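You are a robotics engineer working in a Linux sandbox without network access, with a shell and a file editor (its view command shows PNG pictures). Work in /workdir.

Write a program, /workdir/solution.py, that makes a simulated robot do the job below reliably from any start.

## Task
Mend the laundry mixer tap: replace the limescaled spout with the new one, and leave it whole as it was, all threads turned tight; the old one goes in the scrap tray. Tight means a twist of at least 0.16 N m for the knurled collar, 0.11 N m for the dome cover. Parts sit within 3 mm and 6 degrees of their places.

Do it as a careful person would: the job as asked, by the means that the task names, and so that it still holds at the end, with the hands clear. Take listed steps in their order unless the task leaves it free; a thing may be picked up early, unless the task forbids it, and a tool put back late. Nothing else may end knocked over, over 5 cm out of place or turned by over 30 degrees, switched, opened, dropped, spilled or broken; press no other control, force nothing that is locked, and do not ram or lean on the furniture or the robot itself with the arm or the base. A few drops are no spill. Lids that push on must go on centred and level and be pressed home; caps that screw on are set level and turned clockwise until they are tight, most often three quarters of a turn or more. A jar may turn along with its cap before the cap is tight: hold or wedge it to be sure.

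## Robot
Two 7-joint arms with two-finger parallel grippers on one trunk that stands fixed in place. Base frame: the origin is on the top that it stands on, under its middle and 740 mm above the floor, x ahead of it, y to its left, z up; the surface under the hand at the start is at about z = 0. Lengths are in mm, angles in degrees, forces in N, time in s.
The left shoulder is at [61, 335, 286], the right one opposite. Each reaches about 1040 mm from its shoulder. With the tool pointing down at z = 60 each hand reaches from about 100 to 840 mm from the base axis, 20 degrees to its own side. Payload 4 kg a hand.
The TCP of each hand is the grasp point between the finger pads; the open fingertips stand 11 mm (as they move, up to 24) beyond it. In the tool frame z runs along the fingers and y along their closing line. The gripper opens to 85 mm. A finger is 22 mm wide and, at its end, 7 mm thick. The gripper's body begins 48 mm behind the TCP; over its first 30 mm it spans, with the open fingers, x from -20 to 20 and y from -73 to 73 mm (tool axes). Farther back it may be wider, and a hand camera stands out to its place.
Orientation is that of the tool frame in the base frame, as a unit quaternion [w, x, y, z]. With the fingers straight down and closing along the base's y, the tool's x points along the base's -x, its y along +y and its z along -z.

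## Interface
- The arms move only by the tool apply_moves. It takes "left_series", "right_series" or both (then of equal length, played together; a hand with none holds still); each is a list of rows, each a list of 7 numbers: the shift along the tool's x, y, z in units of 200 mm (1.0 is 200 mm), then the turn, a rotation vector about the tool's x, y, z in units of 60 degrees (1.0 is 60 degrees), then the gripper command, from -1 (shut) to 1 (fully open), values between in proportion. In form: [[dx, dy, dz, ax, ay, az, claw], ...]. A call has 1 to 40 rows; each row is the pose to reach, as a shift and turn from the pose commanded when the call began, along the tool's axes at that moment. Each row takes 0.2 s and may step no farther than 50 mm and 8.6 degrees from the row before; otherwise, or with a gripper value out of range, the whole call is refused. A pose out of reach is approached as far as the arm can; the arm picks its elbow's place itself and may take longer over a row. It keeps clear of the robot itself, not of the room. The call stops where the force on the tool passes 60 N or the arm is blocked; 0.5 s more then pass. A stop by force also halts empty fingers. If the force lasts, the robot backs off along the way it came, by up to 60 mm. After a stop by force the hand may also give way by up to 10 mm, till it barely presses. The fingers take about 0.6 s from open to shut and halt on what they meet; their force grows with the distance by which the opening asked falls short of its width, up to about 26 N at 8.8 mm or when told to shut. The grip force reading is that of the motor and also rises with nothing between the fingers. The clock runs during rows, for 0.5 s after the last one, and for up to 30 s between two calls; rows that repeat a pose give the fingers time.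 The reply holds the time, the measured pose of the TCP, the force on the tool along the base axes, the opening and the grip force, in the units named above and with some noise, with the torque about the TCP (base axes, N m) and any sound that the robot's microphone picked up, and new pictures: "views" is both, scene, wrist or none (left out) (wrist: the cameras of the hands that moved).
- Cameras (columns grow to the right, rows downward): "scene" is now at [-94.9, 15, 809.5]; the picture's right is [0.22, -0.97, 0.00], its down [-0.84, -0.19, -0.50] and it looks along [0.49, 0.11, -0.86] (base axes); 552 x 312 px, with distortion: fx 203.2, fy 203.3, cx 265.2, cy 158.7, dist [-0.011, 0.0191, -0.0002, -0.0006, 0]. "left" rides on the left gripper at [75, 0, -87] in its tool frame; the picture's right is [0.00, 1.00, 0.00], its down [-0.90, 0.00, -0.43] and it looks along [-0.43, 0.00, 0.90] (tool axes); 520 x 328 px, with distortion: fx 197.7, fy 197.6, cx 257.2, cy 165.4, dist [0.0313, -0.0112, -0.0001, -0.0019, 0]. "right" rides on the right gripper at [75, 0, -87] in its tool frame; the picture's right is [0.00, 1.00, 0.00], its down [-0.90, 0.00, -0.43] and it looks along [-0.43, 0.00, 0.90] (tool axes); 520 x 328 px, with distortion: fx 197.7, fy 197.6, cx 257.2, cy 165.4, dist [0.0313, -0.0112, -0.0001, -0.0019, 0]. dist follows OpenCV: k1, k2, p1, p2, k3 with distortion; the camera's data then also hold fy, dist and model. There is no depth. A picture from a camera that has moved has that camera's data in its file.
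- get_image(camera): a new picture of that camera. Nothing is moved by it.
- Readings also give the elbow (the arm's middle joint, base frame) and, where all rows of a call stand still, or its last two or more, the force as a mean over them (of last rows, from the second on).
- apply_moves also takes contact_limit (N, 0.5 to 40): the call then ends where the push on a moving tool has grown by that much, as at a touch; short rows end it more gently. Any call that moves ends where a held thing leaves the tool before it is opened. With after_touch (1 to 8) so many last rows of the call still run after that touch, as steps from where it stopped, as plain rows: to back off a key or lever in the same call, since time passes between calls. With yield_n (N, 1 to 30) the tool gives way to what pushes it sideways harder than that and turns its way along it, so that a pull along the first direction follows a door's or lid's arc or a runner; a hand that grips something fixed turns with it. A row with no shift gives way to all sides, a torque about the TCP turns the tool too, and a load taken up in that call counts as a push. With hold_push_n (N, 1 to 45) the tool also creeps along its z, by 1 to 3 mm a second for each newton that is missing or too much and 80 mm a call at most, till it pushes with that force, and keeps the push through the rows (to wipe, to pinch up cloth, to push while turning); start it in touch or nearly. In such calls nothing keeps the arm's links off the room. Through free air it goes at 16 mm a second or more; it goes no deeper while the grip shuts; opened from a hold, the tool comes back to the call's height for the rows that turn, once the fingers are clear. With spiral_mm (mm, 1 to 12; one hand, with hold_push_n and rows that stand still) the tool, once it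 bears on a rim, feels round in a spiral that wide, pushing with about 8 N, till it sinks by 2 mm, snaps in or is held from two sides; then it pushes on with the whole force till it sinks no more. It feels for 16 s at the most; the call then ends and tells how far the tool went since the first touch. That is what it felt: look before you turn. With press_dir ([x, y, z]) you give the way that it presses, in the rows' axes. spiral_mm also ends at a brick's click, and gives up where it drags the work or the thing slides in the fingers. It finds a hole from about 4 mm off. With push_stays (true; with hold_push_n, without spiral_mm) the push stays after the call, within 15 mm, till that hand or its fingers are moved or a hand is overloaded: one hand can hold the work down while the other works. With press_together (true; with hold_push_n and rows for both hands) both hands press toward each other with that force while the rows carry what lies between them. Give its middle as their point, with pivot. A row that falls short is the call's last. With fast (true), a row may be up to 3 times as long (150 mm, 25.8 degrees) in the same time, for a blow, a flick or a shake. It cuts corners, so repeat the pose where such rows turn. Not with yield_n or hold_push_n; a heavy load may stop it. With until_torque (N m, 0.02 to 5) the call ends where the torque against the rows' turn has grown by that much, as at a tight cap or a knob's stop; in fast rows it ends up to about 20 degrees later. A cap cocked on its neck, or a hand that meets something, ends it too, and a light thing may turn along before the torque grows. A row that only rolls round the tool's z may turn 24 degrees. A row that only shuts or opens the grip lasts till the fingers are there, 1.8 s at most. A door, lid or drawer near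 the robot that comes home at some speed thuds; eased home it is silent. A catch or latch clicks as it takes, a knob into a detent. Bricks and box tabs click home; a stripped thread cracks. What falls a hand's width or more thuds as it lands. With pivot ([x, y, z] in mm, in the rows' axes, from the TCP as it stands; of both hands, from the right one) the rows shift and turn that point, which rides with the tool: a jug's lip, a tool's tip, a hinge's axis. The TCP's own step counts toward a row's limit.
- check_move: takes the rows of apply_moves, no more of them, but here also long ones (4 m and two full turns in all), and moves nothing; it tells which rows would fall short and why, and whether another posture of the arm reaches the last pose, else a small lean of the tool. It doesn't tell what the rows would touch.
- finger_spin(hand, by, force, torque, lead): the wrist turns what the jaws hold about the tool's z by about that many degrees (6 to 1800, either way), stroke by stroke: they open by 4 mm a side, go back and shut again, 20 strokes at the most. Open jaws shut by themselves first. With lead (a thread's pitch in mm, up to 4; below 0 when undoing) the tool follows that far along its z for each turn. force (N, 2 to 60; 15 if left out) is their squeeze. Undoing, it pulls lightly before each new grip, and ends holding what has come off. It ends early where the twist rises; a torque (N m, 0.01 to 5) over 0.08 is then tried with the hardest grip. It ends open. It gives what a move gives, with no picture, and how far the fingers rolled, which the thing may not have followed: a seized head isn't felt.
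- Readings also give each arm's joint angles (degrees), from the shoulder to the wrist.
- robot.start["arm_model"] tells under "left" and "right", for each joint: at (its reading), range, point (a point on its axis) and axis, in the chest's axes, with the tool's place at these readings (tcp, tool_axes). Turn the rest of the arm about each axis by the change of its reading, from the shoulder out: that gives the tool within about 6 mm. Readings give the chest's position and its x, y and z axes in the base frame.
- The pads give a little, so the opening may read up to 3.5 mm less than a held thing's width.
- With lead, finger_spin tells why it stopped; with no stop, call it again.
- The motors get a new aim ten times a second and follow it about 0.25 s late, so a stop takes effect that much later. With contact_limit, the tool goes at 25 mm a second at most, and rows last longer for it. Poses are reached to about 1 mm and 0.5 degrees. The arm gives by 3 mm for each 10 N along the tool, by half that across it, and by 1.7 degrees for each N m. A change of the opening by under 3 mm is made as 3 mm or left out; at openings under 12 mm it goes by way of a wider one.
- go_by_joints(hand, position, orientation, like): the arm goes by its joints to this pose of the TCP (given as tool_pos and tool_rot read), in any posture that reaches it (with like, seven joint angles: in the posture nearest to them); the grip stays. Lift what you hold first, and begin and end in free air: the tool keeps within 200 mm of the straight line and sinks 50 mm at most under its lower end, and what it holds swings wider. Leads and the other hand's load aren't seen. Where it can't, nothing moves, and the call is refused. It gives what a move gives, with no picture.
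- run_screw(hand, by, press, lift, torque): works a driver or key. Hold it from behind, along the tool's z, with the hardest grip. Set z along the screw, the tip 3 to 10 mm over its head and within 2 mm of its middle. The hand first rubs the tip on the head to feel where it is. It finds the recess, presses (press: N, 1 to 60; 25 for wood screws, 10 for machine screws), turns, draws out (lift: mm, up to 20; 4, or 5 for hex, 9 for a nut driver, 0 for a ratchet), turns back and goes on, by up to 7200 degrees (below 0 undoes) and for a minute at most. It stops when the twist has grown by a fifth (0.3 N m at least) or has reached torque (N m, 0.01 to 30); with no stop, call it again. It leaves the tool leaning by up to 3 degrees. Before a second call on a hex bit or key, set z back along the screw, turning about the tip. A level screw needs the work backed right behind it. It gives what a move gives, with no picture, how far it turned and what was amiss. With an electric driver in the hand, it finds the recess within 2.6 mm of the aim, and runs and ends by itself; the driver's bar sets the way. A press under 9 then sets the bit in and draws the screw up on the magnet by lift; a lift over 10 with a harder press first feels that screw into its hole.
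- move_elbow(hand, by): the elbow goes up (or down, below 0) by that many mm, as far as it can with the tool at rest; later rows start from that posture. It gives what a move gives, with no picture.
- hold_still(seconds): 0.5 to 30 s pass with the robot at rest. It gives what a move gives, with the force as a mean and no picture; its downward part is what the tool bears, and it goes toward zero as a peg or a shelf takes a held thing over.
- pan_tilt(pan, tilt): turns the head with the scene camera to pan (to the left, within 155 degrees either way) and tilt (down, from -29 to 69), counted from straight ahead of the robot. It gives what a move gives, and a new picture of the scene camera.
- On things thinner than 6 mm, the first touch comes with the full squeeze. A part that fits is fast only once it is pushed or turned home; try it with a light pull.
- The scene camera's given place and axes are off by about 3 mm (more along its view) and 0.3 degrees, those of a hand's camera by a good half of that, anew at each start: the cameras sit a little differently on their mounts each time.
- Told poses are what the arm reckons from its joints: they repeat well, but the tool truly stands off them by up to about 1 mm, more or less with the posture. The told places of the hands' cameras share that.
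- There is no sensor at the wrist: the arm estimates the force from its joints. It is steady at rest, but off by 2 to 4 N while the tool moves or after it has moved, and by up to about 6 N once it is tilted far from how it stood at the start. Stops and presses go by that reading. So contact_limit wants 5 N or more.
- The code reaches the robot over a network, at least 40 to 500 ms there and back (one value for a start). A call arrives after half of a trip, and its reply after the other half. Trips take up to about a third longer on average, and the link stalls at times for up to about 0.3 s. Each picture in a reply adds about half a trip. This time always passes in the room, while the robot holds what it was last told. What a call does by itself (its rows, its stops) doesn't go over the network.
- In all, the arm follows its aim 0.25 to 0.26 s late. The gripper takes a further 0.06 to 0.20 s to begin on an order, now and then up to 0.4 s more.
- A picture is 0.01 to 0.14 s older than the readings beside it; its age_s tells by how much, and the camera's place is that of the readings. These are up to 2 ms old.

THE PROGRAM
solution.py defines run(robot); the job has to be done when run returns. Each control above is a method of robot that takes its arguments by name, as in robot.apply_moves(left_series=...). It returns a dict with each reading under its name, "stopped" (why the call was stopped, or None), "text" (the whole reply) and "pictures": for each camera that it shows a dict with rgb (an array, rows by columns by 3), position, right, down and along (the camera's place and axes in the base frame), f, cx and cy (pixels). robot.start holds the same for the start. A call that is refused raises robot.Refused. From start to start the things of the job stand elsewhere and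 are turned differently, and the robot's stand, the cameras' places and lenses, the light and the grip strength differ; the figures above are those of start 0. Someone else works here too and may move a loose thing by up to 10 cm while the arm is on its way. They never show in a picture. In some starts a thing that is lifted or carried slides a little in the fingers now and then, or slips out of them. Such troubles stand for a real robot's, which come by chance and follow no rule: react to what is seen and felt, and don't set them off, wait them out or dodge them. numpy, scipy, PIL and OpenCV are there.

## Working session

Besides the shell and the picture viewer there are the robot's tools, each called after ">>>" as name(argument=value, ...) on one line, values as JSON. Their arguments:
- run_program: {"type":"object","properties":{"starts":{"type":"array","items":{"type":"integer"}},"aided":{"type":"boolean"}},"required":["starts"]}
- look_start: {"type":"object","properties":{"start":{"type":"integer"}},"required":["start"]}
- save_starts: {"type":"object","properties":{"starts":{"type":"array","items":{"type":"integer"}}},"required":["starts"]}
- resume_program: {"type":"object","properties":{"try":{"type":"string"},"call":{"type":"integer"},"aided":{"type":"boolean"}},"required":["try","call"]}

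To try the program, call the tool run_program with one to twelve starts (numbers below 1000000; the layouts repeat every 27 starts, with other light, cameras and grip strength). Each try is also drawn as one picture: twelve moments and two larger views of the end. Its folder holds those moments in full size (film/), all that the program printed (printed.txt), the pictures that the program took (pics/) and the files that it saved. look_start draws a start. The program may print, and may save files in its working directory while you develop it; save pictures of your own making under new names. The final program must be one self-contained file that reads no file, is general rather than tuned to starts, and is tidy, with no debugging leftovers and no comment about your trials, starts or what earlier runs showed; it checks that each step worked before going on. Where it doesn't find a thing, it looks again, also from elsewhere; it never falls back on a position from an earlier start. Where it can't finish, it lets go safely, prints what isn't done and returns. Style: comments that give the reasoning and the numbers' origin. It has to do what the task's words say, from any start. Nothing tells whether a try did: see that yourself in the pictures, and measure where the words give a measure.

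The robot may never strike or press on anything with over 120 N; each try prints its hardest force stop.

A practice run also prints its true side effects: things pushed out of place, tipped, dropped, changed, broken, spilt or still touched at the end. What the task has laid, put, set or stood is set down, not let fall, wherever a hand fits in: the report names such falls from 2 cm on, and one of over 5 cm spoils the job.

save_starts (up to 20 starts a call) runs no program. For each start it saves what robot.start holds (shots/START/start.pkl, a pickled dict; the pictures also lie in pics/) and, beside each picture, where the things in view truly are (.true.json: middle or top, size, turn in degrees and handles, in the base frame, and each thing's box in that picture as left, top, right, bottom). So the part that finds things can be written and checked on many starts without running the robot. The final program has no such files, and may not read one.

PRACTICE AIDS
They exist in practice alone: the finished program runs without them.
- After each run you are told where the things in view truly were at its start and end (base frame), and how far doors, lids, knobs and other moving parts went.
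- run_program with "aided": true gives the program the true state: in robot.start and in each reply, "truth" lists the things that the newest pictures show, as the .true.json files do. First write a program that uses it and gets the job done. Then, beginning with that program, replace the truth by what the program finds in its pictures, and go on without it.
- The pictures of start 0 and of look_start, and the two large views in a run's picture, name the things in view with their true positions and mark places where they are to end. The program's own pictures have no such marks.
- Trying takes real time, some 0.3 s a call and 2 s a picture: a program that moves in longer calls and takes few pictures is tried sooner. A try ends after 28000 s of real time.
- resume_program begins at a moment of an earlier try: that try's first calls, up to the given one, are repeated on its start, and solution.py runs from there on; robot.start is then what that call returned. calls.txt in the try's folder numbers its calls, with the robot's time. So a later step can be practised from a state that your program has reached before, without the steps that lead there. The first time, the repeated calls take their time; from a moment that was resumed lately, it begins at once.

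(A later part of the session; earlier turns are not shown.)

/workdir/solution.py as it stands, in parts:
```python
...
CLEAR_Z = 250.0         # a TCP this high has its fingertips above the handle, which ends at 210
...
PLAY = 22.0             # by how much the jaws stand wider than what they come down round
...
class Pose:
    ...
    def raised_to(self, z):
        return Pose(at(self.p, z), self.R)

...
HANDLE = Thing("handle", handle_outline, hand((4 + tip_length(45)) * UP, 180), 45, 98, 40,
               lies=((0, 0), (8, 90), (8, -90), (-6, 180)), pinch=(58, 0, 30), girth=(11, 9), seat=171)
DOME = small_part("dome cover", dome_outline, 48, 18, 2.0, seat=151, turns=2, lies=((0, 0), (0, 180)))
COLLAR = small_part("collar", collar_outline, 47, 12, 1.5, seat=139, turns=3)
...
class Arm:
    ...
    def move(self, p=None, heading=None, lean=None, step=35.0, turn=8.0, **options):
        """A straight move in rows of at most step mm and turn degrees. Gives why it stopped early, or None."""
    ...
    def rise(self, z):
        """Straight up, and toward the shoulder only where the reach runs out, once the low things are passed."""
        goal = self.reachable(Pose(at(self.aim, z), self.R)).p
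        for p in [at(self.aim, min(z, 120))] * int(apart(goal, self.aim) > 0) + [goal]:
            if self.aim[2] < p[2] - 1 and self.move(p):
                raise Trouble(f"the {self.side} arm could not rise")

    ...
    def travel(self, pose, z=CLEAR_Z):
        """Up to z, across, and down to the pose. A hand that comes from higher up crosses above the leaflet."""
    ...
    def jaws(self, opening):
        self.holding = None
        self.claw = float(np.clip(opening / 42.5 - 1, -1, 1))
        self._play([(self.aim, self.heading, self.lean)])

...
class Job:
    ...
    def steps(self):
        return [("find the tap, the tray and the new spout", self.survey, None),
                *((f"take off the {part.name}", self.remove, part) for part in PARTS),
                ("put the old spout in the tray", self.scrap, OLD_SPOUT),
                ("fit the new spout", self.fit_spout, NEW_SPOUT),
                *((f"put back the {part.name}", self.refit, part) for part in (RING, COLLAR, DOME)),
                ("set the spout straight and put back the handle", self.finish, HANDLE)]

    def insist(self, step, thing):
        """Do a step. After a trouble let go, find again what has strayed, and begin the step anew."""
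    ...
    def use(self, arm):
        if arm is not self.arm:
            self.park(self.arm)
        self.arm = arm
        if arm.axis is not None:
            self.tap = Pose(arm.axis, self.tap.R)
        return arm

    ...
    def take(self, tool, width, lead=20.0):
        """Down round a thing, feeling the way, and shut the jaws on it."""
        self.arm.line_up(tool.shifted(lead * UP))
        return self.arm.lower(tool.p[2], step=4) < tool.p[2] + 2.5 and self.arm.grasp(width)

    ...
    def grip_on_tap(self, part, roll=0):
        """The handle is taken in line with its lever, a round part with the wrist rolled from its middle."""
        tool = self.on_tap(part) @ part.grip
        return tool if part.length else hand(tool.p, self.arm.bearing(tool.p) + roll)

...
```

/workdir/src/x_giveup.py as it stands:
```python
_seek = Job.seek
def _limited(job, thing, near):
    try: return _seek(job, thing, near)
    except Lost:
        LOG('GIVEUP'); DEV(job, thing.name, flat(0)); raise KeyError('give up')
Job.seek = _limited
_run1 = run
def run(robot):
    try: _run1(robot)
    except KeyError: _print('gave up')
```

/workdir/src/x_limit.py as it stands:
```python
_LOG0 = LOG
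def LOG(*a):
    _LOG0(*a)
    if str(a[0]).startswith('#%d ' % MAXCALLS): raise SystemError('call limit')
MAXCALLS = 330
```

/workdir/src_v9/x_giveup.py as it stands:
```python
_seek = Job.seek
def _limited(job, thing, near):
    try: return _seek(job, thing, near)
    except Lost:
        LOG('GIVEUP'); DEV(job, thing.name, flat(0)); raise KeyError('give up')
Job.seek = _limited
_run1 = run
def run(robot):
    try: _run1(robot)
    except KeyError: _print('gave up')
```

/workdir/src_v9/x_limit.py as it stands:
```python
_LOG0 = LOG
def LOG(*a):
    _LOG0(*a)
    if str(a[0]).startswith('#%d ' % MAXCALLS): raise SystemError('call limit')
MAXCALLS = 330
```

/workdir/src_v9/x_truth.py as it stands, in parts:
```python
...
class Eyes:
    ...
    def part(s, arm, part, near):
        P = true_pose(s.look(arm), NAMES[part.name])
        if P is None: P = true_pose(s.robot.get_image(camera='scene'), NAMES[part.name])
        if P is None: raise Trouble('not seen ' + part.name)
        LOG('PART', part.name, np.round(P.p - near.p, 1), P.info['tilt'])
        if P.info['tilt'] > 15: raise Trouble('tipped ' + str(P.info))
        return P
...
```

```bash
cd /workdir && cat > src/x_undo.py <<'E'
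def _probe(job, part):
    arm = job.use(job.worker)
    tool = job.grip_on_tap(part, -60)
    arm.travel(tool.raised_to(CLEAR_Z)); arm.jaws(part.width + PLAY)
    assert job.take(tool, part.width)
    m = [arm.moment[2]]
    for _ in range(8):
        arm.move(heading=arm.heading + 1.5); m.append(arm.moment[2])
    arm.jaws(part.width + 14)
    _print('UNDO', part.name, ' '.join('%.2f' % (arm.moment[2] - v) for v in m))
    arm.rise(CLEAR_Z)
def _run(robot):
    job = Job(robot); steps = job.steps()
    while steps and job.insist(*steps[0][1:]): steps.pop(0)
    _print('left', len(steps))
    job.insist(job.remove, HANDLE); _probe(job, DOME)
    job.insist(job.remove, DOME); _probe(job, COLLAR)
MAXCALLS = 750
E
./mk src/x_limit.py src/x_giveup.py src/x_undo.py && tail -5 solution.py
```

```text
    while steps and job.insist(*steps[0][1:]): steps.pop(0)
    _print('left', len(steps))
    job.insist(job.remove, HANDLE); _probe(job, DOME)
    job.insist(job.remove, DOME); _probe(job, COLLAR)
MAXCALLS = 750
```

>>> run_program(starts=[210,211,212,213,214,215], aided=true)

```text
start 210: the program ran to its end; ended at 944 s after 543 calls; force stops 0; side effects: none; picture: runs/048_start210/film.png
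truly, at the start (base frame, mm): new spout middle [239.0, -275.0, 59.0], turned -72.0 degrees; glide ring middle [419.0, -50.0, 134.0], turned -90.0 degrees; knurled collar middle [420.0, -50.0, 145.0], turned -90.0 degrees; dome cover middle [420.0, -50.0, 160.0], turned -90.0 degrees; tap handle middle [382.0, -50.0, 190.0], turned -90.0 degrees; limescaled spout middle [341.0, -50.0, 117.0], turned -90.0 degrees; mixer scrap top [512.0, 244.0, 4.0], turned -82.0 degrees; scrap tray middle [512.0, 244.0, 14.0], turned -82.0 degrees
truly, at the end (base frame, mm): new spout middle [342.0, -52.0, 117.0], turned -88.0 degrees; glide ring middle [421.0, -50.0, 135.0], turned -177.0 degrees; knurled collar middle [420.0, -50.0, 145.0], turned 96.0 degrees; dome cover middle [442.0, -250.0, 9.0], turned 75.0 degrees; tap handle middle [581.0, -98.0, 20.0], turned 0.0 degrees; limescaled spout middle [510.0, 246.0, 31.0], turned -81.0 degrees; mixer scrap top [512.0, 244.0, 4.0], turned -82.0 degrees; spout stand middle [249.0, -272.0, 24.0], turned -72.0 degrees; scrap tray middle [512.0, 244.0, 14.0], turned -82.0 degrees; leaflet middle [642.0, -405.0, 133.0], turned -109.0 degrees
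left 0
UNDO dome cover -0.07 0.12 0.13 0.17 0.21 0.20 0.25 0.24 0.19
UNDO collar 0.03 0.34 0.31 0.29 0.31 0.34 0.32 0.29 0.25

start 211: the program ran to its end; ended at 975 s after 551 calls; force stops 0; side effects: none; picture: runs/048_start211/film.png
truly, at the start (base frame, mm): new spout middle [406.0, -376.0, 59.0], turned -83.0 degrees; glide ring middle [369.0, -100.0, 134.0], turned -90.0 degrees; knurled collar middle [370.0, -100.0, 145.0], turned -90.0 degrees; dome cover middle [370.0, -100.0, 160.0], turned -90.0 degrees; tap handle middle [332.0, -100.0, 190.0], turned -90.0 degrees; limescaled spout middle [291.0, -100.0, 117.0], turned -90.0 degrees; mixer scrap top [241.0, 127.0, 4.0], turned -104.0 degrees; scrap tray middle [241.0, 127.0, 14.0], turned -104.0 degrees
truly, at the end (base frame, mm): new spout middle [292.0, -102.0, 117.0], turned -88.0 degrees; glide ring middle [370.0, -100.0, 135.0], turned -176.0 degrees; knurled collar middle [370.0, -100.0, 145.0], turned 17.0 degrees; dome cover middle [498.0, 180.0, 9.0], turned 180.0 degrees; tap handle middle [487.0, 58.0, 20.0], turned -119.0 degrees; limescaled spout middle [239.0, 119.0, 31.0], turned -105.0 degrees; mixer scrap top [241.0, 127.0, 4.0], turned -104.0 degrees; scrap tray middle [241.0, 127.0, 14.0], turned -104.0 degrees; spout stand middle [417.0, -375.0, 24.0], turned -83.0 degrees; leaflet middle [655.0, -315.0, 133.0], turned -89.0 degrees
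left 0
UNDO dome cover -0.17 0.11 -0.09 -0.21 -0.04 0.13 0.08 0.06 0.12
UNDO collar -0.10 0.24 0.27 0.40 0.37 0.37 0.28 0.26 0.34

start 212: the program ran to its end; ended at 1125 s after 588 calls; force stops 0; side effects: none; picture: runs/048_start212/film.png
truly, at the start (base frame, mm): new spout middle [295.0, -303.0, 59.0], turned -67.0 degrees; glide ring middle [419.0, -50.0, 134.0], turned -90.0 degrees; knurled collar middle [420.0, -50.0, 145.0], turned -90.0 degrees; dome cover middle [420.0, -50.0, 160.0], turned -90.0 degrees; tap handle middle [382.0, -50.0, 190.0], turned -90.0 degrees; limescaled spout middle [341.0, -50.0, 117.0], turned -90.0 degrees; mixer scrap top [505.0, 261.0, 4.0], turned -97.0 degrees; spout stand middle [305.0, -299.0, 24.0], turned -67.0 degrees; scrap tray middle [505.0, 261.0, 14.0], turned -97.0 degrees
truly, at the end (base frame, mm): new spout middle [342.0, -53.0, 117.0], turned -88.0 degrees; glide ring middle [420.0, -50.0, 135.0], turned -147.0 degrees; knurled collar middle [420.0, -50.0, 145.0], turned 50.0 degrees; dome cover middle [579.0, -39.0, 9.0], turned -31.0 degrees; tap handle middle [289.0, 97.0, 20.0], turned -31.0 degrees; limescaled spout middle [512.0, 261.0, 31.0], turned -96.0 degrees; mixer scrap top [505.0, 261.0, 4.0], turned -97.0 degrees; spout stand middle [305.0, -299.0, 24.0], turned -67.0 degrees; scrap tray middle [505.0, 261.0, 14.0], turned -97.0 degrees; leaflet middle [636.0, -375.0, 133.0], turned -72.0 degrees
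glide ring: it no longer lies where it was
left 0
UNDO dome cover -0.04 0.15 0.17 0.24 0.14 0.25 0.22 0.23 0.17
UNDO collar 0.12 0.40 0.41 0.38 0.36 0.36 0.27 0.25 0.21

start 213: the program ran to its end; ended at 1130 s after 572 calls; force stops 0; side effects: none; picture: runs/048_start213/film.png
truly, at the start (base frame, mm): new spout middle [246.0, -183.0, 59.0], turned -95.0 degrees; glide ring middle [419.0, 50.0, 134.0], turned -90.0 degrees; knurled collar middle [420.0, 50.0, 145.0], turned -90.0 degrees; dome cover middle [420.0, 50.0, 160.0], turned -90.0 degrees; tap handle middle [382.0, 50.0, 190.0], turned -90.0 degrees; limescaled spout middle [341.0, 50.0, 117.0], turned -90.0 degrees; mixer scrap top [292.0, 286.0, 4.0], turned -106.0 degrees; spout stand middle [256.0, -184.0, 24.0], turned -95.0 degrees
truly, at the end (base frame, mm): new spout middle [342.0, 48.0, 117.0], turned -88.0 degrees; glide ring middle [421.0, 50.0, 135.0], turned -118.0 degrees; knurled collar middle [420.0, 50.0, 145.0], turned -77.0 degrees; dome cover middle [441.0, -141.0, 9.0], turned 127.0 degrees; tap handle middle [536.0, 209.0, 20.0], turned -119.0 degrees; limescaled spout middle [294.0, 286.0, 31.0], turned -105.0 degrees; mixer scrap top [292.0, 286.0, 4.0], turned -106.0 degrees; leaflet middle [673.0, -157.0, 133.0], turned -93.0 degrees; scrap tray middle [292.0, 286.0, 14.0], turned -106.0 degrees; spout stand middle [256.0, -184.0, 24.0], turned -95.0 degrees
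left 0
UNDO dome cover 0.03 0.24 0.30 0.22 0.11 0.15 0.12 0.09 0.14
UNDO collar 0.04 0.28 0.35 0.36 0.30 0.28 0.33 0.31 0.24

start 214: the program ran to its end; ended at 1136 s after 555 calls; force stops 0; side effects: none; picture: runs/048_start214/film.png
truly, at the start (base frame, mm): new spout middle [333.0, -262.0, 59.0], turned -78.0 degrees; glide ring middle [419.0, -50.0, 134.0], turned -90.0 degrees; knurled collar middle [420.0, -50.0, 145.0], turned -90.0 degrees; dome cover middle [420.0, -50.0, 160.0], turned -90.0 degrees; tap handle middle [382.0, -50.0, 190.0], turned -90.0 degrees; limescaled spout middle [341.0, -50.0, 117.0], turned -90.0 degrees; mixer scrap top [291.0, 193.0, 4.0], turned -99.0 degrees; scrap tray middle [291.0, 193.0, 14.0], turned -99.0 degrees; spout stand middle [343.0, -259.0, 24.0], turned -78.0 degrees
truly, at the end (base frame, mm): new spout middle [342.0, -52.0, 117.0], turned -89.0 degrees; glide ring middle [420.0, -50.0, 135.0], turned -77.0 degrees; knurled collar middle [420.0, -50.0, 145.0], turned 40.0 degrees; dome cover middle [629.0, 181.0, 9.0], turned -15.0 degrees; tap handle middle [509.0, 163.0, 20.0], turned -150.0 degrees; limescaled spout middle [293.0, 193.0, 31.0], turned -99.0 degrees; mixer scrap top [291.0, 193.0, 4.0], turned -99.0 degrees; spout stand middle [343.0, -259.0, 24.0], turned -78.0 degrees; leaflet middle [679.0, -199.0, 133.0], turned -91.0 degrees; scrap tray middle [291.0, 193.0, 14.0], turned -99.0 degrees
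left 0
UNDO dome cover 0.00 0.21 0.25 0.24 0.25 0.18 0.16 0.12 0.10
UNDO collar -0.09 0.22 0.24 0.22 0.30 0.24 0.24 0.27 0.26

start 215: the program ran to its end; ended at 926 s after 552 calls; force stops 0; side effects: none; picture: runs/048_start215/film.png
truly, at the start (base frame, mm): new spout middle [273.0, -356.0, 59.0], turned -87.0 degrees; glide ring middle [419.0, -100.0, 134.0], turned -90.0 degrees; knurled collar middle [420.0, -100.0, 145.0], turned -90.0 degrees; dome cover middle [420.0, -100.0, 160.0], turned -90.0 degrees; tap handle middle [382.0, -100.0, 190.0], turned -90.0 degrees; limescaled spout middle [341.0, -100.0, 117.0], turned -90.0 degrees; mixer scrap top [369.0, 132.0, 4.0], turned -61.0 degrees
truly, at the end (base frame, mm): new spout middle [342.0, -101.0, 117.0], turned -89.0 degrees; glide ring middle [420.0, -100.0, 135.0], turned -178.0 degrees; knurled collar middle [420.0, -100.0, 145.0], turned -151.0 degrees; dome cover middle [581.0, -29.0, 9.0], turned -97.0 degrees; tap handle middle [471.0, -337.0, 20.0], turned 1.0 degrees; limescaled spout middle [373.0, 132.0, 31.0], turned -60.0 degrees; mixer scrap top [369.0, 132.0, 4.0], turned -61.0 degrees; scrap tray middle [369.0, 132.0, 14.0], turned -61.0 degrees; spout stand middle [284.0, -355.0, 24.0], turned -87.0 degrees; leaflet middle [682.0, -357.0, 133.0], turned -99.0 degrees
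left 0
UNDO dome cover -0.04 0.15 0.17 0.25 0.21 0.15 0.12 0.18 0.16
UNDO collar 0.04 0.38 0.41 0.48 0.39 0.29 0.27 0.35 0.26
```

```bash
cd /workdir && cp final_v9.py solution.py; f=runs/048_start211/log.txt; grep -n 'tighten' $f | tail -32 | cut -c1-230; echo; grep -n '_probe' $f | head -20 | cut -c1-200; echo; grep -n 'unscrew' $f | tail -28 | cut -c1-200
```

```text
423:#365 t689 l jaws<tighten<refit<insist p 370.0 -100.3 177.2 h -114.7 tl -0.1 0.1 F -1.7 1.1 0.4 Mz 0.12 w 62.4 g 0 J 38 40 -29 79 20 66 46
425:#366 t691 l move<tighten<refit<insist p 369.4 -100.8 176.7 h 5.2 tl -0.2 -0.2 F -2.1 1.2 -0.8 Mz 0.07 w 62.4 g 0 J 55 36 1 80 -1 64 -59
426:#367 t693 l jaws<grasp<tighten<refit p 369.9 -100.4 177.2 h 5.0 tl -0.0 0.2 F -2.6 0.6 -1.5 Mz -0.08 w 47.6 g 31 J 55 36 1 80 -1 64 -59
427:#368 t696 l move<tighten<refit<insist p 369.9 -100.3 176.7 h -114.7 tl 0.1 -0.1 F -1.9 0.6 0.9 Mz -0.02 w 47.6 g 30 J 38 40 -29 79 20 66 46
428:#369 t698 l jaws<tighten<refit<insist p 369.9 -100.3 176.6 h -114.7 tl 0.1 -0.1 F -1.9 0.5 0.4 Mz 0.02 w 62.4 g 0 J 38 40 -29 79 20 66 45
430:#370 t700 l move<tighten<refit<insist p 369.7 -100.5 176.2 h 5.2 tl -0.1 -0.2 F -1.9 1.2 -1.8 Mz -0.11 w 62.4 g 0 J 55 36 1 80 -1 64 -59
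431:#371 t702 l jaws<grasp<tighten<refit p 369.6 -100.4 176.4 h 5.0 tl -0.1 -0.0 F -2.6 1.2 -2.0 Mz -0.08 w 47.6 g 31 J 55 36 1 80 -1 64 -58
432:#372 t706 l move<tighten<refit<insist p 370.2 -100.1 176.1 h -115.2 tl 0.1 0.3 F -2.8 3.7 1.4 Mz 0.01 w 47.6 g 31 J 38 40 -29 79 20 66 46
433:#373 t707 l jaws<tighten<refit<insist p 370.0 -100.5 176.1 h -114.7 tl -0.1 -0.2 F -2.8 2.2 -1.0 Mz 0.11 w 62.4 g 0 J 38 40 -29 80 20 66 45
435:#374 t709 l move<tighten<refit<insist p 370.1 -100.5 176.3 h 5.6 tl -0.1 -0.0 F -2.5 1.1 -1.3 Mz 0.06 w 62.4 g 0 J 55 36 1 80 -1 64 -59
436:#375 t711 l jaws<grasp<tighten<refit p 369.7 -100.3 176.7 h 5.2 tl -0.1 0.2 F -2.1 1.1 -0.8 Mz 0.02 w 47.6 g 31 J 55 36 1 80 -1 64 -59
437:#376 t713 l move<tighten<refit<insist p 369.7 -100.2 176.2 h -115.0 tl 0.1 0.1 F -1.2 1.6 -0.6 Mz -0.07 w 47.6 g 31 J 38 40 -29 79 20 66 46
438:#377 t714 l jaws<tighten<refit<insist p 369.9 -100.2 176.1 h -114.9 tl 0.1 0.1 F -1.4 1.6 -0.7 Mz 0.00 w 62.4 g 0 J 38 40 -29 79 20 66 46
440:#378 t717 l move<tighten<refit<insist p 370.0 -100.0 175.6 h 5.4 tl -0.1 -0.1 F -2.7 2.8 0.1 Mz 0.17 w 62.4 g 0 J 55 36 1 80 -1 64 -59
441:#379 t719 l jaws<grasp<tighten<refit p 370.0 -100.2 175.9 h 5.2 tl 0.0 -0.2 F -2.8 2.6 -0.1 Mz 0.19 w 47.6 g 31 J 55 36 1 80 -1 63 -58
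442:#380 t721 l move<tighten<refit<insist p 370.1 -100.5 175.5 h -115.0 tl -0.1 0.1 F -0.5 2.5 -0.6 Mz -0.02 w 47.6 g 31 J 38 40 -29 79 20 66 46
443:#381 t722 l jaws<tighten<refit<insist p 370.1 -100.4 175.4 h -114.9 tl -0.1 0.1 F -0.3 2.2 -1.4 Mz 0.00 w 62.4 g 0 J 38 40 -29 79 20 66 46
445:#382 t725 l move<tighten<refit<insist p 370.1 -100.5 175.8 h 5.5 tl -0.0 0.3 F -0.4 1.2 -1.6 Mz -0.06 w 62.4 g 0 J 55 36 2 80 -1 64 -59
446:#383 t727 l jaws<grasp<tighten<refit p 370.0 -100.5 175.3 h 5.4 tl -0.0 0.2 F -0.8 1.1 -0.8 Mz -0.07 w 47.6 g 31 J 55 36 1 80 -1 64 -59
447:#384 t730 l move<tighten<refit<insist p 369.9 -100.5 174.9 h -112.0 tl 0.3 0.0 F -1.4 0.0 -2.0 Mz -0.13 w 47.3 g 30 J 38 40 -28 80 19 66 43 stopped in row 10 (left hand): the torque grew by the amount asked; the commanded pose
448:#385 t730 l move<tighten<refit<insist p 370.1 -100.2 174.8 h -114.7 tl 0.1 -0.1 F -2.0 0.8 -0.2 Mz 0.55 w 47.6 g 31 J 38 40 -29 80 20 66 45
449:#386 t732 l jaws<tighten<refit<insist p 370.1 -100.2 174.8 h -115.7 tl 0.1 -0.1 F -1.5 0.4 -1.0 Mz 0.07 w 62.4 g 0 J 38 40 -29 80 20 66 46
451:#387 t734 l move<tighten<refit<insist p 370.2 -100.8 174.8 h 5.8 tl -0.2 0.1 F -0.2 0.7 -0.5 Mz 0.06 w 62.4 g 0 J 55 36 2 80 -1 64 -59
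452:#388 t736 l jaws<grasp<tighten<refit p 370.1 -100.5 174.8 h 5.8 tl -0.2 0.2 F -0.5 -0.5 -0.9 Mz 0.09 w 47.6 g 30 J 55 36 2 80 -1 64 -59
453:#389 t737 l move<tighten<refit<insist p 370.5 -100.3 174.8 h 3.2 tl -0.2 0.3 F -0.7 0.8 -1.1 Mz -0.23 w 47.6 g 30 J 54 36 1 80 -1 64 -57 stopped in row 2 (left hand): the torque grew by the amount asked; the commanded pose is 
454:#390 t738 l move<tighten<refit<insist p 370.0 -100.4 174.8 h 0.1 tl -0.2 0.3 F -2.3 1.3 -1.2 Mz 0.32 w 47.6 g 30 J 54 37 0 80 0 64 -54
455:#391 t739 l move<tighten<refit<insist p 369.6 -100.4 174.9 h -4.6 tl -0.2 0.5 F -1.2 2.5 -0.8 Mz 0.02 w 46.8 g 29 J 54 37 -1 80 1 64 -50
456:#392 t740 l move<tighten<refit<insist p 369.8 -100.5 174.9 h -8.3 tl -0.2 0.4 F 0.0 0.4 -1.1 Mz 0.20 w 46.8 g 28 J 53 37 -2 80 1 64 -47
457:#393 t740 l move<tighten<refit<insist p 369.7 -100.5 174.9 h -12.2 tl 0.0 0.3 F -1.8 1.6 -2.3 Mz 0.00 w 46.5 g 28 J 52 37 -3 80 2 64 -44
458:#394 t741 l move<tighten<refit<insist p 370.0 -100.5 174.8 h -15.9 tl -0.1 0.4 F -1.9 0.3 -2.2 Mz 0.40 w 46.5 g 28 J 52 37 -4 80 3 64 -40
459:#395 t742 l move<tighten<refit<insist p 370.8 -100.9 175.0 h -19.5 tl 0.1 0.3 F 1.4 -0.7 -1.1 Mz 0.62 w 46.8 g 30 J 51 37 -5 80 3 64 -37
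460:#396 t743 l jaws<tighten<refit<insist p 369.7 -100.4 175.1 h -20.4 tl 0.0 0.2 F -1.3 0.5 -2.4 Mz 0.10 w 61.9 g 0 J 51 37 -5 80 4 64 -37

549:#472 t847 l move<rise<travel<_probe p 519.1 40.1 250.7 h -29.7 tl 0.2 -0.3 F -1.0 1.2 -2.1 Mz -0.14 w 63.6 g 0 J 30 34 -4 70 2 76 -4
550:#473 t850 l move<go<travel<_probe p 370.6 -100.9 249.7 h -114.3 tl -0.1 -0.1 F 0.4 1.0 -2.2 Mz -0.09 w 63.6 g 0 J 40 35 -26 72 15 76 49
551:#474 t851 l jaws<_probe<_run p 370.4 -100.9 249.5 h -114.2 tl -0.0 -0.2 F 0.4 1.1 -2.2 Mz -0.10 w 70.3 g 0 J 40 35 -26 72 15 76 49
552:#475 t853 l move<line_up<take<_probe p 370.4 -100.7 202.7 h -114.2 tl -0.1 -0.1 F -2.3 2.6 -0.6 Mz 0.11 w 70.3 g 0 J 40 37 -25 77 16 69 48
553:#476 t854 l move<line_up<take<_probe p 369.5 -100.8 198.7 h -114.2 tl -0.0 -0.2 F -2.3 2.4 -0.1 Mz -0.02 w 70.3 g 0 J 40 37 -25 77 16 68 48
554:#477 t854 l move<line_up<take<_probe p 370.1 -100.9 194.4 h -114.2 tl -0.2 -0.1 F -1.6 2.1 1.1 Mz -0.02 w 70.3 g 0 J 40 38 -25 78 16 68 48
555:#478 t856 l move<lower<take<_probe p 370.3 -100.7 174.4 h -114.2 tl -0.0 -0.2 F 0.1 2.0 -0.6 Mz 0.06 w 70.3 g 0 J 40 39 -24 80 16 65 47
556:#479 t858 l jaws<grasp<take<_probe p 369.7 -100.5 174.6 h -114.2 tl -0.1 -0.1 F -2.4 2.5 -0.3 Mz 0.17 w 47.6 g 31 J 40 39 -24 80 16 65 47
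557:#480 t859 l move<_probe<_run p 369.9 -100.2 174.6 h -113.1 tl -0.1 0.2 F -3.5 2.1 1.2 Mz -0.11 w 47.6 g 30 J 40 39 -24 79 16 65 46
558:#481 t860 l move<_probe<_run p 370.1 -100.0 174.4 h -111.5 tl -0.1 -0.1 F -2.4 3.5 1.3 Mz 0.09 w 47.3 g 29 J 40 39 -24 80 16 65 45
559:#482 t860 l move<_probe<_run p 370.1 -99.9 174.2 h -109.5 tl -0.1 0.1 F -4.8 5.5 2.5 Mz 0.21 w 46.8 g 29 J 41 39 -23 80 16 65 43
560:#483 t861 l move<_probe<_run p 370.1 -100.0 174.3 h -108.6 tl -0.1 0.2 F -4.1 4.5 0.5 Mz 0.04 w 46.8 g 29 J 41 39 -23 79 16 65 42
561:#484 t862 l move<_probe<_run p 370.1 -100.0 174.3 h -107.4 tl -0.2 0.3 F -3.9 4.8 2.2 Mz -0.13 w 46.8 g 28 J 41 39 -23 79 15 65 42
562:#485 t863 l move<_probe<_run p 370.1 -100.1 174.3 h -105.8 tl -0.1 0.2 F -5.3 4.5 1.5 Mz -0.08 w 46.5 g 28 J 41 39 -22 80 15 65 40
563:#486 t864 l move<_probe<_run p 370.1 -100.1 174.3 h -104.1 tl -0.1 0.1 F -5.0 3.3 1.4 Mz -0.06 w 46.5 g 29 J 42 39 -22 80 15 65 39
564:#487 t865 l move<_probe<_run p 370.1 -100.0 174.3 h -102.8 tl -0.3 -0.1 F -4.9 3.4 0.2 Mz -0.12 w 46.5 g 27 J 42 38 -22 80 14 65 38
565:#488 t867 l jaws<_probe<_run p 370.1 -100.0 174.3 h -102.7 tl -0.3 -0.1 F -1.2 -0.2 -1.1 Mz 0.00 w 62.7 g 0 J 42 38 -22 80 14 65 38
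566:#489 t868 l move<rise<_probe<_run p 370.1 -100.9 251.1 h -102.2 tl -0.3 -0.1 F -1.8 0.9 -2.3 Mz -0.13 w 62.7 g 0 J 42 35 -22 71 13 76 39
612:#534 t954 l move<rise<travel<_probe p 498.3 180.1 250.8 h -29.5 tl 0.1 -0.0 F -0.5 -1.2 -2.9 Mz -0.16 w 66.1 g 0 J 18 24 -1 87 0 69 10
613:#535 t957 l move<go<travel<_probe p 370.7 -101.2 251.0 h -114.3 tl 0.0 0.2 F -1.2 1.1 -1.7 Mz -0.09 w 66.1 g 0 J 41 35 -24 71 14 77 50

576:#499 t884 l move<unscrew<take_off<remove p 370.2 -100.4 175.6 h -114.7 tl -0.2 0.0 F -2.7 0.0 0.7 Mz -0.02 w 61.9 g 0 J 40 39 -25 79 17 66 47
577:#500 t886 l jaws<grasp<unscrew<take_off p 369.5 -101.0 175.8 h -114.1 tl -0.2 0.0 F -3.5 0.8 -0.4 Mz -0.07 w 47.9 g 31 J 40 39 -25 79 17 66 47
578:#501 t888 l move<unscrew<take_off<remove p 370.6 -100.3 176.3 h 6.0 tl -0.1 -0.0 F -2.1 3.0 0.3 Mz -0.12 w 47.9 g 30 J 57 36 5 80 -3 64 -58
579:#502 t890 l jaws<unscrew<take_off<remove p 370.5 -101.1 175.7 h 5.8 tl -0.1 -0.1 F -2.3 -0.5 -0.8 Mz -0.07 w 61.9 g 0 J 57 36 5 80 -3 64 -57
580:#503 t893 l move<unscrew<take_off<remove p 370.2 -101.4 176.4 h -114.5 tl 0.3 -0.1 F -0.5 -0.4 0.4 Mz -0.01 w 61.9 g 0 J 40 39 -24 80 17 65 47
581:#504 t894 l jaws<grasp<unscrew<take_off p 369.5 -101.1 176.4 h -114.4 tl 0.1 0.1 F -3.2 0.0 2.5 Mz 0.06 w 47.9 g 31 J 40 39 -24 79 17 65 47
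582:#505 t897 l move<unscrew<take_off<remove p 370.6 -100.3 177.2 h 6.1 tl 0.2 0.1 F -2.1 2.9 2.9 Mz -0.15 w 47.9 g 31 J 57 36 6 80 -3 64 -58
583:#506 t898 l jaws<unscrew<take_off<remove p 370.4 -101.1 175.9 h 5.6 tl 0.0 -0.3 F -1.6 0.8 -0.6 Mz -0.06 w 61.9 g 0 J 57 36 5 80 -4 63 -57
584:#507 t900 l move<unscrew<take_off<remove p 370.8 -100.6 176.6 h -114.7 tl 0.3 -0.2 F -1.3 0.2 -0.1 Mz 0.01 w 61.9 g 0 J 40 39 -25 80 17 65 47
585:#508 t902 l jaws<grasp<unscrew<take_off p 369.6 -101.1 177.3 h -114.5 tl -0.2 -0.1 F -2.6 2.7 2.9 Mz -0.13 w 47.9 g 30 J 40 39 -25 79 17 66 47
586:#509 t905 l move<unscrew<take_off<remove p 370.9 -100.3 177.7 h 5.7 tl 0.2 0.0 F -2.2 3.8 1.7 Mz -0.16 w 47.9 g 30 J 57 36 5 80 -3 64 -58
587:#510 t906 l jaws<unscrew<take_off<remove p 370.8 -100.2 177.5 h 5.7 tl 0.2 0.0 F -1.8 1.3 -1.7 Mz -0.13 w 61.9 g 0 J 57 36 5 80 -3 64 -58
588:#511 t909 l move<unscrew<take_off<remove p 370.4 -100.8 176.5 h -114.5 tl -0.2 0.1 F -1.8 0.2 -0.1 Mz -0.06 w 61.9 g 0 J 40 39 -26 79 18 66 47
589:#512 t910 l jaws<grasp<unscrew<take_off p 369.9 -100.7 176.8 h -114.4 tl -0.3 -0.2 F -3.7 1.4 0.1 Mz 0.09 w 47.9 g 31 J 39 39 -26 79 17 66 47
590:#513 t913 l move<unscrew<take_off<remove p 370.3 -100.4 177.3 h 6.0 tl -0.1 -0.2 F -2.3 3.0 0.3 Mz -0.04 w 47.9 g 31 J 56 36 4 80 -3 64 -58
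591:#514 t914 l move<unscrew<take_off<remove p 370.3 -100.4 177.3 h 5.8 tl -0.1 -0.2 F -1.5 2.5 -4.2 Mz -0.01 w 47.9 g 30 J 56 36 4 80 -3 64 -58
592:#515 t915 l move<unscrew<take_off<remove p 370.3 -100.4 177.3 h 5.7 tl -0.1 -0.2 F -2.1 3.4 -0.4 Mz -0.03 w 47.9 g 31 J 56 36 4 80 -3 64 -58
593:#516 t916 l jaws<unscrew<take_off<remove p 370.0 -101.1 177.1 h 5.7 tl -0.1 -0.2 F -1.5 0.9 -1.1 Mz -0.16 w 61.9 g 0 J 56 36 4 80 -3 64 -58
594:#517 t919 l move<unscrew<take_off<remove p 370.0 -100.6 177.6 h -114.4 tl 0.0 0.0 F -0.7 0.0 -0.1 Mz -0.02 w 61.9 g 0 J 39 39 -26 79 18 66 46
595:#518 t920 l jaws<grasp<unscrew<take_off p 369.8 -100.6 177.7 h -114.3 tl -0.1 0.1 F -2.6 1.4 -0.2 Mz -0.07 w 47.9 g 32 J 39 39 -26 79 18 66 46
596:#519 t923 l move<unscrew<take_off<remove p 370.4 -100.6 178.1 h 6.0 tl -0.1 -0.0 F -1.1 2.7 -0.1 Mz -0.03 w 47.9 g 31 J 56 36 4 80 -2 64 -58
597:#520 t924 l move<unscrew<take_off<remove p 370.6 -100.8 179.0 h 6.0 tl -0.2 0.1 F -0.8 3.6 -3.7 Mz -0.03 w 47.9 g 30 J 56 36 4 80 -2 64 -58
598:#521 t925 l move<unscrew<take_off<remove p 370.4 -100.7 178.2 h 6.0 tl -0.1 -0.0 F -1.0 3.8 -0.7 Mz 0.02 w 47.9 g 30 J 56 36 4 80 -2 64 -58
599:#522 t926 l jaws<unscrew<take_off<remove p 370.4 -101.4 177.0 h 6.0 tl -0.1 -0.0 F -1.3 0.3 -1.7 Mz -0.09 w 61.9 g 0 J 56 36 4 80 -2 64 -58
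600:#523 t928 l move<unscrew<take_off<remove p 370.9 -101.2 177.8 h -114.5 tl 0.1 -0.2 F -2.2 2.0 -0.3 Mz -0.03 w 61.9 g 0 J 39 39 -27 79 18 66 46
601:#524 t930 l jaws<grasp<unscrew<take_off p 370.1 -101.0 177.7 h -114.4 tl -0.1 -0.1 F -2.5 1.2 0.1 Mz 0.02 w 47.9 g 30 J 39 39 -27 79 18 66 46
602:#525 t933 l move<unscrew<take_off<remove p 370.5 -100.7 177.7 h 6.0 tl 0.1 0.1 F -1.7 4.7 -2.3 Mz 0.01 w 47.9 g 30 J 56 36 3 80 -2 64 -58
603:#526 t934 l move<unscrew<take_off<remove p 370.4 -100.5 179.6 h 6.0 tl -0.0 0.2 F -2.1 4.5 -3.0 Mz 0.13 w 47.9 g 30 J 56 36 3 80 -2 64 -58
```

```bash
cd /workdir; md5sum solution.py final_v9.py
```

```text
4dcfa4ac8f11c982cd82cfdf9527b58c  solution.py
4dcfa4ac8f11c982cd82cfdf9527b58c  final_v9.py
```

>>> run_program(starts=[1024,1025,1026,1027,1028,1029,1030,1031,1032,1033,1034,1035], aided=false)

```text
start 1024: the program ran to its end; ended at 1052 s after 476 calls; force stops 0; side effects: none; picture: runs/049_start1024/film.png
truly, at the start (base frame, mm): new spout middle [333.0, -262.0, 59.0], turned -78.0 degrees; glide ring middle [419.0, -50.0, 134.0], turned -90.0 degrees; knurled collar middle [420.0, -50.0, 145.0], turned -90.0 degrees; dome cover middle [420.0, -50.0, 160.0], turned -90.0 degrees; tap handle middle [382.0, -50.0, 190.0], turned -90.0 degrees; limescaled spout middle [341.0, -50.0, 117.0], turned -90.0 degrees; mixer scrap top [291.0, 193.0, 4.0], turned -99.0 degrees; scrap tray middle [291.0, 193.0, 14.0], turned -99.0 degrees; spout stand middle [343.0, -259.0, 24.0], turned -78.0 degrees
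truly, at the end (base frame, mm): new spout middle [342.0, -51.0, 118.0], turned -90.0 degrees; glide ring middle [420.0, -50.0, 134.0], turned -61.0 degrees; knurled collar middle [420.0, -50.0, 145.0], turned 28.0 degrees; dome cover middle [420.0, -50.0, 160.0], turned 13.0 degrees; tap handle middle [382.0, -51.0, 190.0], turned -89.0 degrees; limescaled spout middle [303.0, 191.0, 31.0], turned -99.0 degrees; mixer scrap top [291.0, 193.0, 4.0], turned -99.0 degrees; spout stand middle [343.0, -259.0, 24.0], turned -78.0 degrees
The tap is mended.

start 1025: the program ran to its end; ended at 2013 s after 898 calls; force stops 1, the hardest at 60 N; side effects: none; picture: runs/049_start1025/film.png
truly, at the start (base frame, mm): new spout middle [273.0, -356.0, 59.0], turned -87.0 degrees; glide ring middle [419.0, -100.0, 134.0], turned -90.0 degrees; knurled collar middle [420.0, -100.0, 145.0], turned -90.0 degrees; dome cover middle [420.0, -100.0, 160.0], turned -90.0 degrees; tap handle middle [382.0, -100.0, 190.0], turned -90.0 degrees; limescaled spout middle [341.0, -100.0, 117.0], turned -90.0 degrees; mixer scrap top [369.0, 132.0, 4.0], turned -61.0 degrees; scrap tray middle [369.0, 132.0, 14.0], turned -61.0 degrees
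truly, at the end (base frame, mm): new spout middle [342.0, -100.0, 118.0], turned -91.0 degrees; glide ring middle [420.0, -100.0, 135.0], turned -31.0 degrees; knurled collar middle [420.0, -100.0, 145.0], turned 78.0 degrees; dome cover middle [420.0, -100.0, 160.0], turned -163.0 degrees; tap handle middle [382.0, -100.0, 190.0], turned -91.0 degrees; limescaled spout middle [377.0, 127.0, 31.0], turned -67.0 degrees; mixer scrap top [369.0, 130.0, 4.0], turned -61.0 degrees; spout stand middle [283.0, -355.0, 24.0], turned -87.0 degrees
new spout: it slipped out of the fingers
The tap is mended.

start 1026: the program ran to its end; ended at 736 s after 421 calls; force stops 0; side effects: none; picture: runs/049_start1026/film.png
truly, at the start (base frame, mm): new spout middle [301.0, -201.0, 59.0], turned -109.0 degrees; glide ring middle [419.0, 0.0, 134.0], turned -90.0 degrees; knurled collar middle [420.0, 0.0, 145.0], turned -90.0 degrees; dome cover middle [420.0, 0.0, 160.0], turned -90.0 degrees; tap handle middle [382.0, 0.0, 190.0], turned -90.0 degrees; limescaled spout middle [341.0, 0.0, 117.0], turned -90.0 degrees; mixer scrap top [467.0, 304.0, 4.0], turned -59.0 degrees; leaflet middle [610.0, -319.0, 133.0], turned -88.0 degrees; spout stand middle [311.0, -205.0, 24.0], turned -109.0 degrees; scrap tray middle [467.0, 304.0, 14.0], turned -59.0 degrees
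truly, at the end (base frame, mm): new spout middle [342.0, -1.0, 118.0], turned -90.0 degrees; glide ring middle [421.0, 0.0, 135.0], turned -121.0 degrees; knurled collar middle [420.0, 0.0, 145.0], turned -93.0 degrees; dome cover middle [420.0, 0.0, 160.0], turned -74.0 degrees; tap handle middle [382.0, 0.0, 190.0], turned -90.0 degrees; limescaled spout middle [468.0, 308.0, 31.0], turned -60.0 degrees
The tap is mended.

start 1027: the program ran to its end; ended at 744 s after 431 calls; force stops 0; side effects: none; picture: runs/049_start1027/film.png
truly, at the start (base frame, mm): new spout middle [327.0, -179.0, 59.0], turned -123.0 degrees; glide ring middle [369.0, 50.0, 134.0], turned -90.0 degrees; knurled collar middle [370.0, 50.0, 145.0], turned -90.0 degrees; dome cover middle [370.0, 50.0, 160.0], turned -90.0 degrees; tap handle middle [332.0, 50.0, 190.0], turned -90.0 degrees; limescaled spout middle [291.0, 50.0, 117.0], turned -90.0 degrees; mixer scrap top [319.0, 386.0, 4.0], turned -110.0 degrees; leaflet middle [616.0, -220.0, 133.0], turned -98.0 degrees; spout stand middle [336.0, -185.0, 24.0], turned -123.0 degrees
truly, at the end (base frame, mm): new spout middle [292.0, 50.0, 118.0], turned -90.0 degrees; glide ring middle [371.0, 50.0, 135.0], turned -93.0 degrees; knurled collar middle [370.0, 50.0, 145.0], turned -58.0 degrees; dome cover middle [370.0, 50.0, 160.0], turned -14.0 degrees; tap handle middle [332.0, 49.0, 190.0], turned -89.0 degrees; limescaled spout middle [322.0, 382.0, 31.0], turned 72.0 degrees; mixer scrap top [319.0, 386.0, 4.0], turned -110.0 degrees; scrap tray middle [319.0, 386.0, 14.0], turned -110.0 degrees
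The tap is mended.

start 1028: the program ran to its end; ended at 919 s after 485 calls; force stops 0; side effects: none; picture: runs/049_start1028/film.png
truly, at the start (base frame, mm): new spout middle [276.0, -236.0, 59.0], turned -116.0 degrees; glide ring middle [419.0, -50.0, 134.0], turned -90.0 degrees; knurled collar middle [420.0, -50.0, 145.0], turned -90.0 degrees; dome cover middle [420.0, -50.0, 160.0], turned -90.0 degrees; tap handle middle [382.0, -50.0, 190.0], turned -90.0 degrees; limescaled spout middle [341.0, -50.0, 117.0], turned -90.0 degrees; mixer scrap top [337.0, 257.0, 4.0], turned -106.0 degrees; spout stand middle [286.0, -241.0, 24.0], turned -116.0 degrees; leaflet middle [588.0, -394.0, 133.0], turned -107.0 degrees; scrap tray middle [337.0, 257.0, 14.0], turned -106.0 degrees
truly, at the end (base frame, mm): new spout middle [342.0, -50.0, 118.0], turned -90.0 degrees; glide ring middle [420.0, -50.0, 135.0], turned -121.0 degrees; knurled collar middle [420.0, -50.0, 145.0], turned 29.0 degrees; dome cover middle [420.0, -50.0, 160.0], turned -48.0 degrees; tap handle middle [382.0, -49.0, 190.0], turned -91.0 degrees; limescaled spout middle [342.0, 258.0, 31.0], turned -105.0 degrees; mixer scrap top [337.0, 257.0, 4.0], turned -106.0 degrees; leaflet middle [588.0, -394.0, 133.0], turned -107.0 degrees
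The tap is mended.

start 1029: the program ran to its end; ended at 811 s after 442 calls; force stops 0; side effects: none; picture: runs/049_start1029/film.png
truly, at the start (base frame, mm): new spout middle [371.0, -235.0, 59.0], turned -97.0 degrees; glide ring middle [419.0, -50.0, 134.0], turned -90.0 degrees; knurled collar middle [420.0, -50.0, 145.0], turned -90.0 degrees; dome cover middle [420.0, -50.0, 160.0], turned -90.0 degrees; tap handle middle [382.0, -50.0, 190.0], turned -90.0 degrees; limescaled spout middle [341.0, -50.0, 117.0], turned -90.0 degrees; mixer scrap top [272.0, 163.0, 4.0], turned -72.0 degrees; spout stand middle [381.0, -237.0, 24.0], turned -97.0 degrees; scrap tray middle [272.0, 163.0, 14.0], turned -72.0 degrees
truly, at the end (base frame, mm): new spout middle [342.0, -50.0, 118.0], turned -90.0 degrees; glide ring middle [421.0, -50.0, 135.0], turned -122.0 degrees; knurled collar middle [420.0, -50.0, 145.0], turned 29.0 degrees; dome cover middle [420.0, -50.0, 160.0], turned 120.0 degrees; tap handle middle [382.0, -50.0, 190.0], turned -90.0 degrees; limescaled spout middle [273.0, 159.0, 31.0], turned -72.0 degrees; mixer scrap top [272.0, 163.0, 4.0], turned -72.0 degrees
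The tap is mended.

start 1030: the program ran to its end; ended at 829 s after 471 calls; force stops 0; side effects: none; picture: runs/049_start1030/film.png
truly, at the start (base frame, mm): new spout middle [411.0, -256.0, 59.0], turned -121.0 degrees; glide ring middle [419.0, -50.0, 134.0], turned -90.0 degrees; knurled collar middle [420.0, -50.0, 145.0], turned -90.0 degrees; dome cover middle [420.0, -50.0, 160.0], turned -90.0 degrees; tap handle middle [382.0, -50.0, 190.0], turned -90.0 degrees; limescaled spout middle [341.0, -50.0, 117.0], turned -90.0 degrees; mixer scrap top [274.0, 266.0, 4.0], turned -101.0 degrees; scrap tray middle [274.0, 266.0, 14.0], turned -101.0 degrees; spout stand middle [420.0, -262.0, 24.0], turned -121.0 degrees
truly, at the end (base frame, mm): new spout middle [342.0, -50.0, 118.0], turned -90.0 degrees; glide ring middle [421.0, -50.0, 135.0], turned -92.0 degrees; knurled collar middle [420.0, -50.0, 145.0], turned -31.0 degrees; dome cover middle [420.0, -50.0, 160.0], turned -47.0 degrees; tap handle middle [382.0, -50.0, 190.0], turned -90.0 degrees; limescaled spout middle [277.0, 266.0, 31.0], turned -99.0 degrees; mixer scrap top [274.0, 266.0, 4.0], turned -101.0 degrees
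The tap is mended.

start 1031: the program ran to its end; ended at 811 s after 440 calls; force stops 0; side effects: none; picture: runs/049_start1031/film.png
truly, at the start (base frame, mm): new spout middle [290.0, -263.0, 59.0], turned -79.0 degrees; glide ring middle [269.0, -100.0, 134.0], turned -90.0 degrees; knurled collar middle [270.0, -100.0, 145.0], turned -90.0 degrees; dome cover middle [270.0, -100.0, 160.0], turned -90.0 degrees; tap handle middle [232.0, -100.0, 190.0], turned -90.0 degrees; limescaled spout middle [191.0, -100.0, 117.0], turned -90.0 degrees; mixer scrap top [268.0, 165.0, 4.0], turned -97.0 degrees
truly, at the end (base frame, mm): new spout middle [192.0, -101.0, 118.0], turned -90.0 degrees; glide ring middle [271.0, -100.0, 135.0], turned -151.0 degrees; knurled collar middle [270.0, -100.0, 145.0], turned -89.0 degrees; dome cover middle [270.0, -100.0, 160.0], turned -163.0 degrees; tap handle middle [232.0, -101.0, 190.0], turned -89.0 degrees; limescaled spout middle [273.0, 161.0, 31.0], turned -96.0 degrees; mixer scrap top [268.0, 165.0, 4.0], turned -97.0 degrees; leaflet middle [566.0, -395.0, 133.0], turned -90.0 degrees; spout stand middle [300.0, -261.0, 24.0], turned -79.0 degrees
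The tap is mended.

start 1032: the program ran to its end; ended at 866 s after 443 calls; force stops 0; side effects: none; picture: runs/049_start1032/film.png
truly, at the start (base frame, mm): new spout middle [304.0, -239.0, 59.0], turned -98.0 degrees; glide ring middle [419.0, -50.0, 134.0], turned -90.0 degrees; knurled collar middle [420.0, -50.0, 145.0], turned -90.0 degrees; dome cover middle [420.0, -50.0, 160.0], turned -90.0 degrees; tap handle middle [382.0, -50.0, 190.0], turned -90.0 degrees; limescaled spout middle [341.0, -50.0, 117.0], turned -90.0 degrees; mixer scrap top [476.0, 285.0, 4.0], turned -68.0 degrees; spout stand middle [315.0, -240.0, 24.0], turned -98.0 degrees
truly, at the end (base frame, mm): new spout middle [342.0, -50.0, 118.0], turned -91.0 degrees; glide ring middle [421.0, -50.0, 135.0], turned 167.0 degrees; knurled collar middle [420.0, -50.0, 145.0], turned -51.0 degrees; dome cover middle [420.0, -50.0, 160.0], turned -89.0 degrees; tap handle middle [382.0, -50.0, 190.0], turned -90.0 degrees; limescaled spout middle [476.0, 286.0, 31.0], turned -69.0 degrees; mixer scrap top [476.0, 285.0, 4.0], turned -68.0 degrees
The tap is mended.

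start 1033: the program ran to its end; ended at 813 s after 437 calls; force stops 0; side effects: none; picture: runs/049_start1033/film.png
truly, at the start (base frame, mm): new spout middle [346.0, -219.0, 59.0], turned -119.0 degrees; glide ring middle [319.0, 0.0, 134.0], turned -90.0 degrees; knurled collar middle [320.0, 0.0, 145.0], turned -90.0 degrees; dome cover middle [320.0, 0.0, 160.0], turned -90.0 degrees; tap handle middle [282.0, 0.0, 190.0], turned -90.0 degrees; limescaled spout middle [241.0, 0.0, 117.0], turned -90.0 degrees; mixer scrap top [355.0, 260.0, 4.0], turned -79.0 degrees; spout stand middle [355.0, -224.0, 24.0], turned -119.0 degrees; leaflet middle [590.0, -247.0, 133.0], turned -89.0 degrees; scrap tray middle [355.0, 260.0, 14.0], turned -79.0 degrees
truly, at the end (base frame, mm): new spout middle [242.0, 0.0, 118.0], turned -91.0 degrees; glide ring middle [321.0, 0.0, 135.0], turned -122.0 degrees; knurled collar middle [320.0, 0.0, 145.0], turned 68.0 degrees; dome cover middle [320.0, 0.0, 160.0], turned 38.0 degrees; tap handle middle [282.0, 0.0, 190.0], turned -90.0 degrees; limescaled spout middle [353.0, 259.0, 31.0], turned -81.0 degrees; mixer scrap top [355.0, 260.0, 4.0], turned -79.0 degrees
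The tap is mended.

start 1034: the program ran to its end; ended at 1036 s after 541 calls; force stops 0; side effects: none; picture: runs/049_start1034/film.png
truly, at the start (base frame, mm): new spout middle [257.0, -271.0, 59.0], turned -69.0 degrees; glide ring middle [419.0, -50.0, 134.0], turned -90.0 degrees; knurled collar middle [420.0, -50.0, 145.0], turned -90.0 degrees; dome cover middle [420.0, -50.0, 160.0], turned -90.0 degrees; tap handle middle [382.0, -50.0, 190.0], turned -90.0 degrees; limescaled spout middle [341.0, -50.0, 117.0], turned -90.0 degrees; mixer scrap top [514.0, 207.0, 4.0], turned -91.0 degrees
truly, at the end (base frame, mm): new spout middle [342.0, -51.0, 118.0], turned -90.0 degrees; glide ring middle [420.0, -50.0, 135.0], turned 180.0 degrees; knurled collar middle [420.0, -50.0, 145.0], turned -51.0 degrees; dome cover middle [420.0, -50.0, 160.0], turned -37.0 degrees; tap handle middle [382.0, -50.0, 190.0], turned -90.0 degrees; limescaled spout middle [514.0, 204.0, 31.0], turned -90.0 degrees; mixer scrap top [514.0, 207.0, 4.0], turned -91.0 degrees; spout stand middle [267.0, -268.0, 24.0], turned -69.0 degrees
old spout: it slipped out of the fingers
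The tap is mended.

start 1035: the program ran to its end; ended at 801 s after 471 calls; force stops 0; side effects: none; picture: runs/049_start1035/film.png
truly, at the start (base frame, mm): new spout middle [456.0, -264.0, 59.0], turned -88.0 degrees; glide ring middle [419.0, -50.0, 134.0], turned -90.0 degrees; knurled collar middle [420.0, -50.0, 145.0], turned -90.0 degrees; dome cover middle [420.0, -50.0, 160.0], turned -90.0 degrees; tap handle middle [382.0, -50.0, 190.0], turned -90.0 degrees; limescaled spout middle [341.0, -50.0, 117.0], turned -90.0 degrees; mixer scrap top [287.0, 184.0, 4.0], turned -93.0 degrees; scrap tray middle [287.0, 184.0, 14.0], turned -93.0 degrees; spout stand middle [467.0, -264.0, 24.0], turned -88.0 degrees
truly, at the end (base frame, mm): new spout middle [342.0, -50.0, 118.0], turned -90.0 degrees; glide ring middle [421.0, -50.0, 135.0], turned -92.0 degrees; knurled collar middle [420.0, -50.0, 145.0], turned 28.0 degrees; dome cover middle [420.0, -50.0, 160.0], turned 88.0 degrees; tap handle middle [382.0, -50.0, 190.0], turned -90.0 degrees; limescaled spout middle [291.0, 188.0, 31.0], turned -93.0 degrees; mixer scrap top [287.0, 184.0, 4.0], turned -93.0 degrees
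The tap is mended.
```

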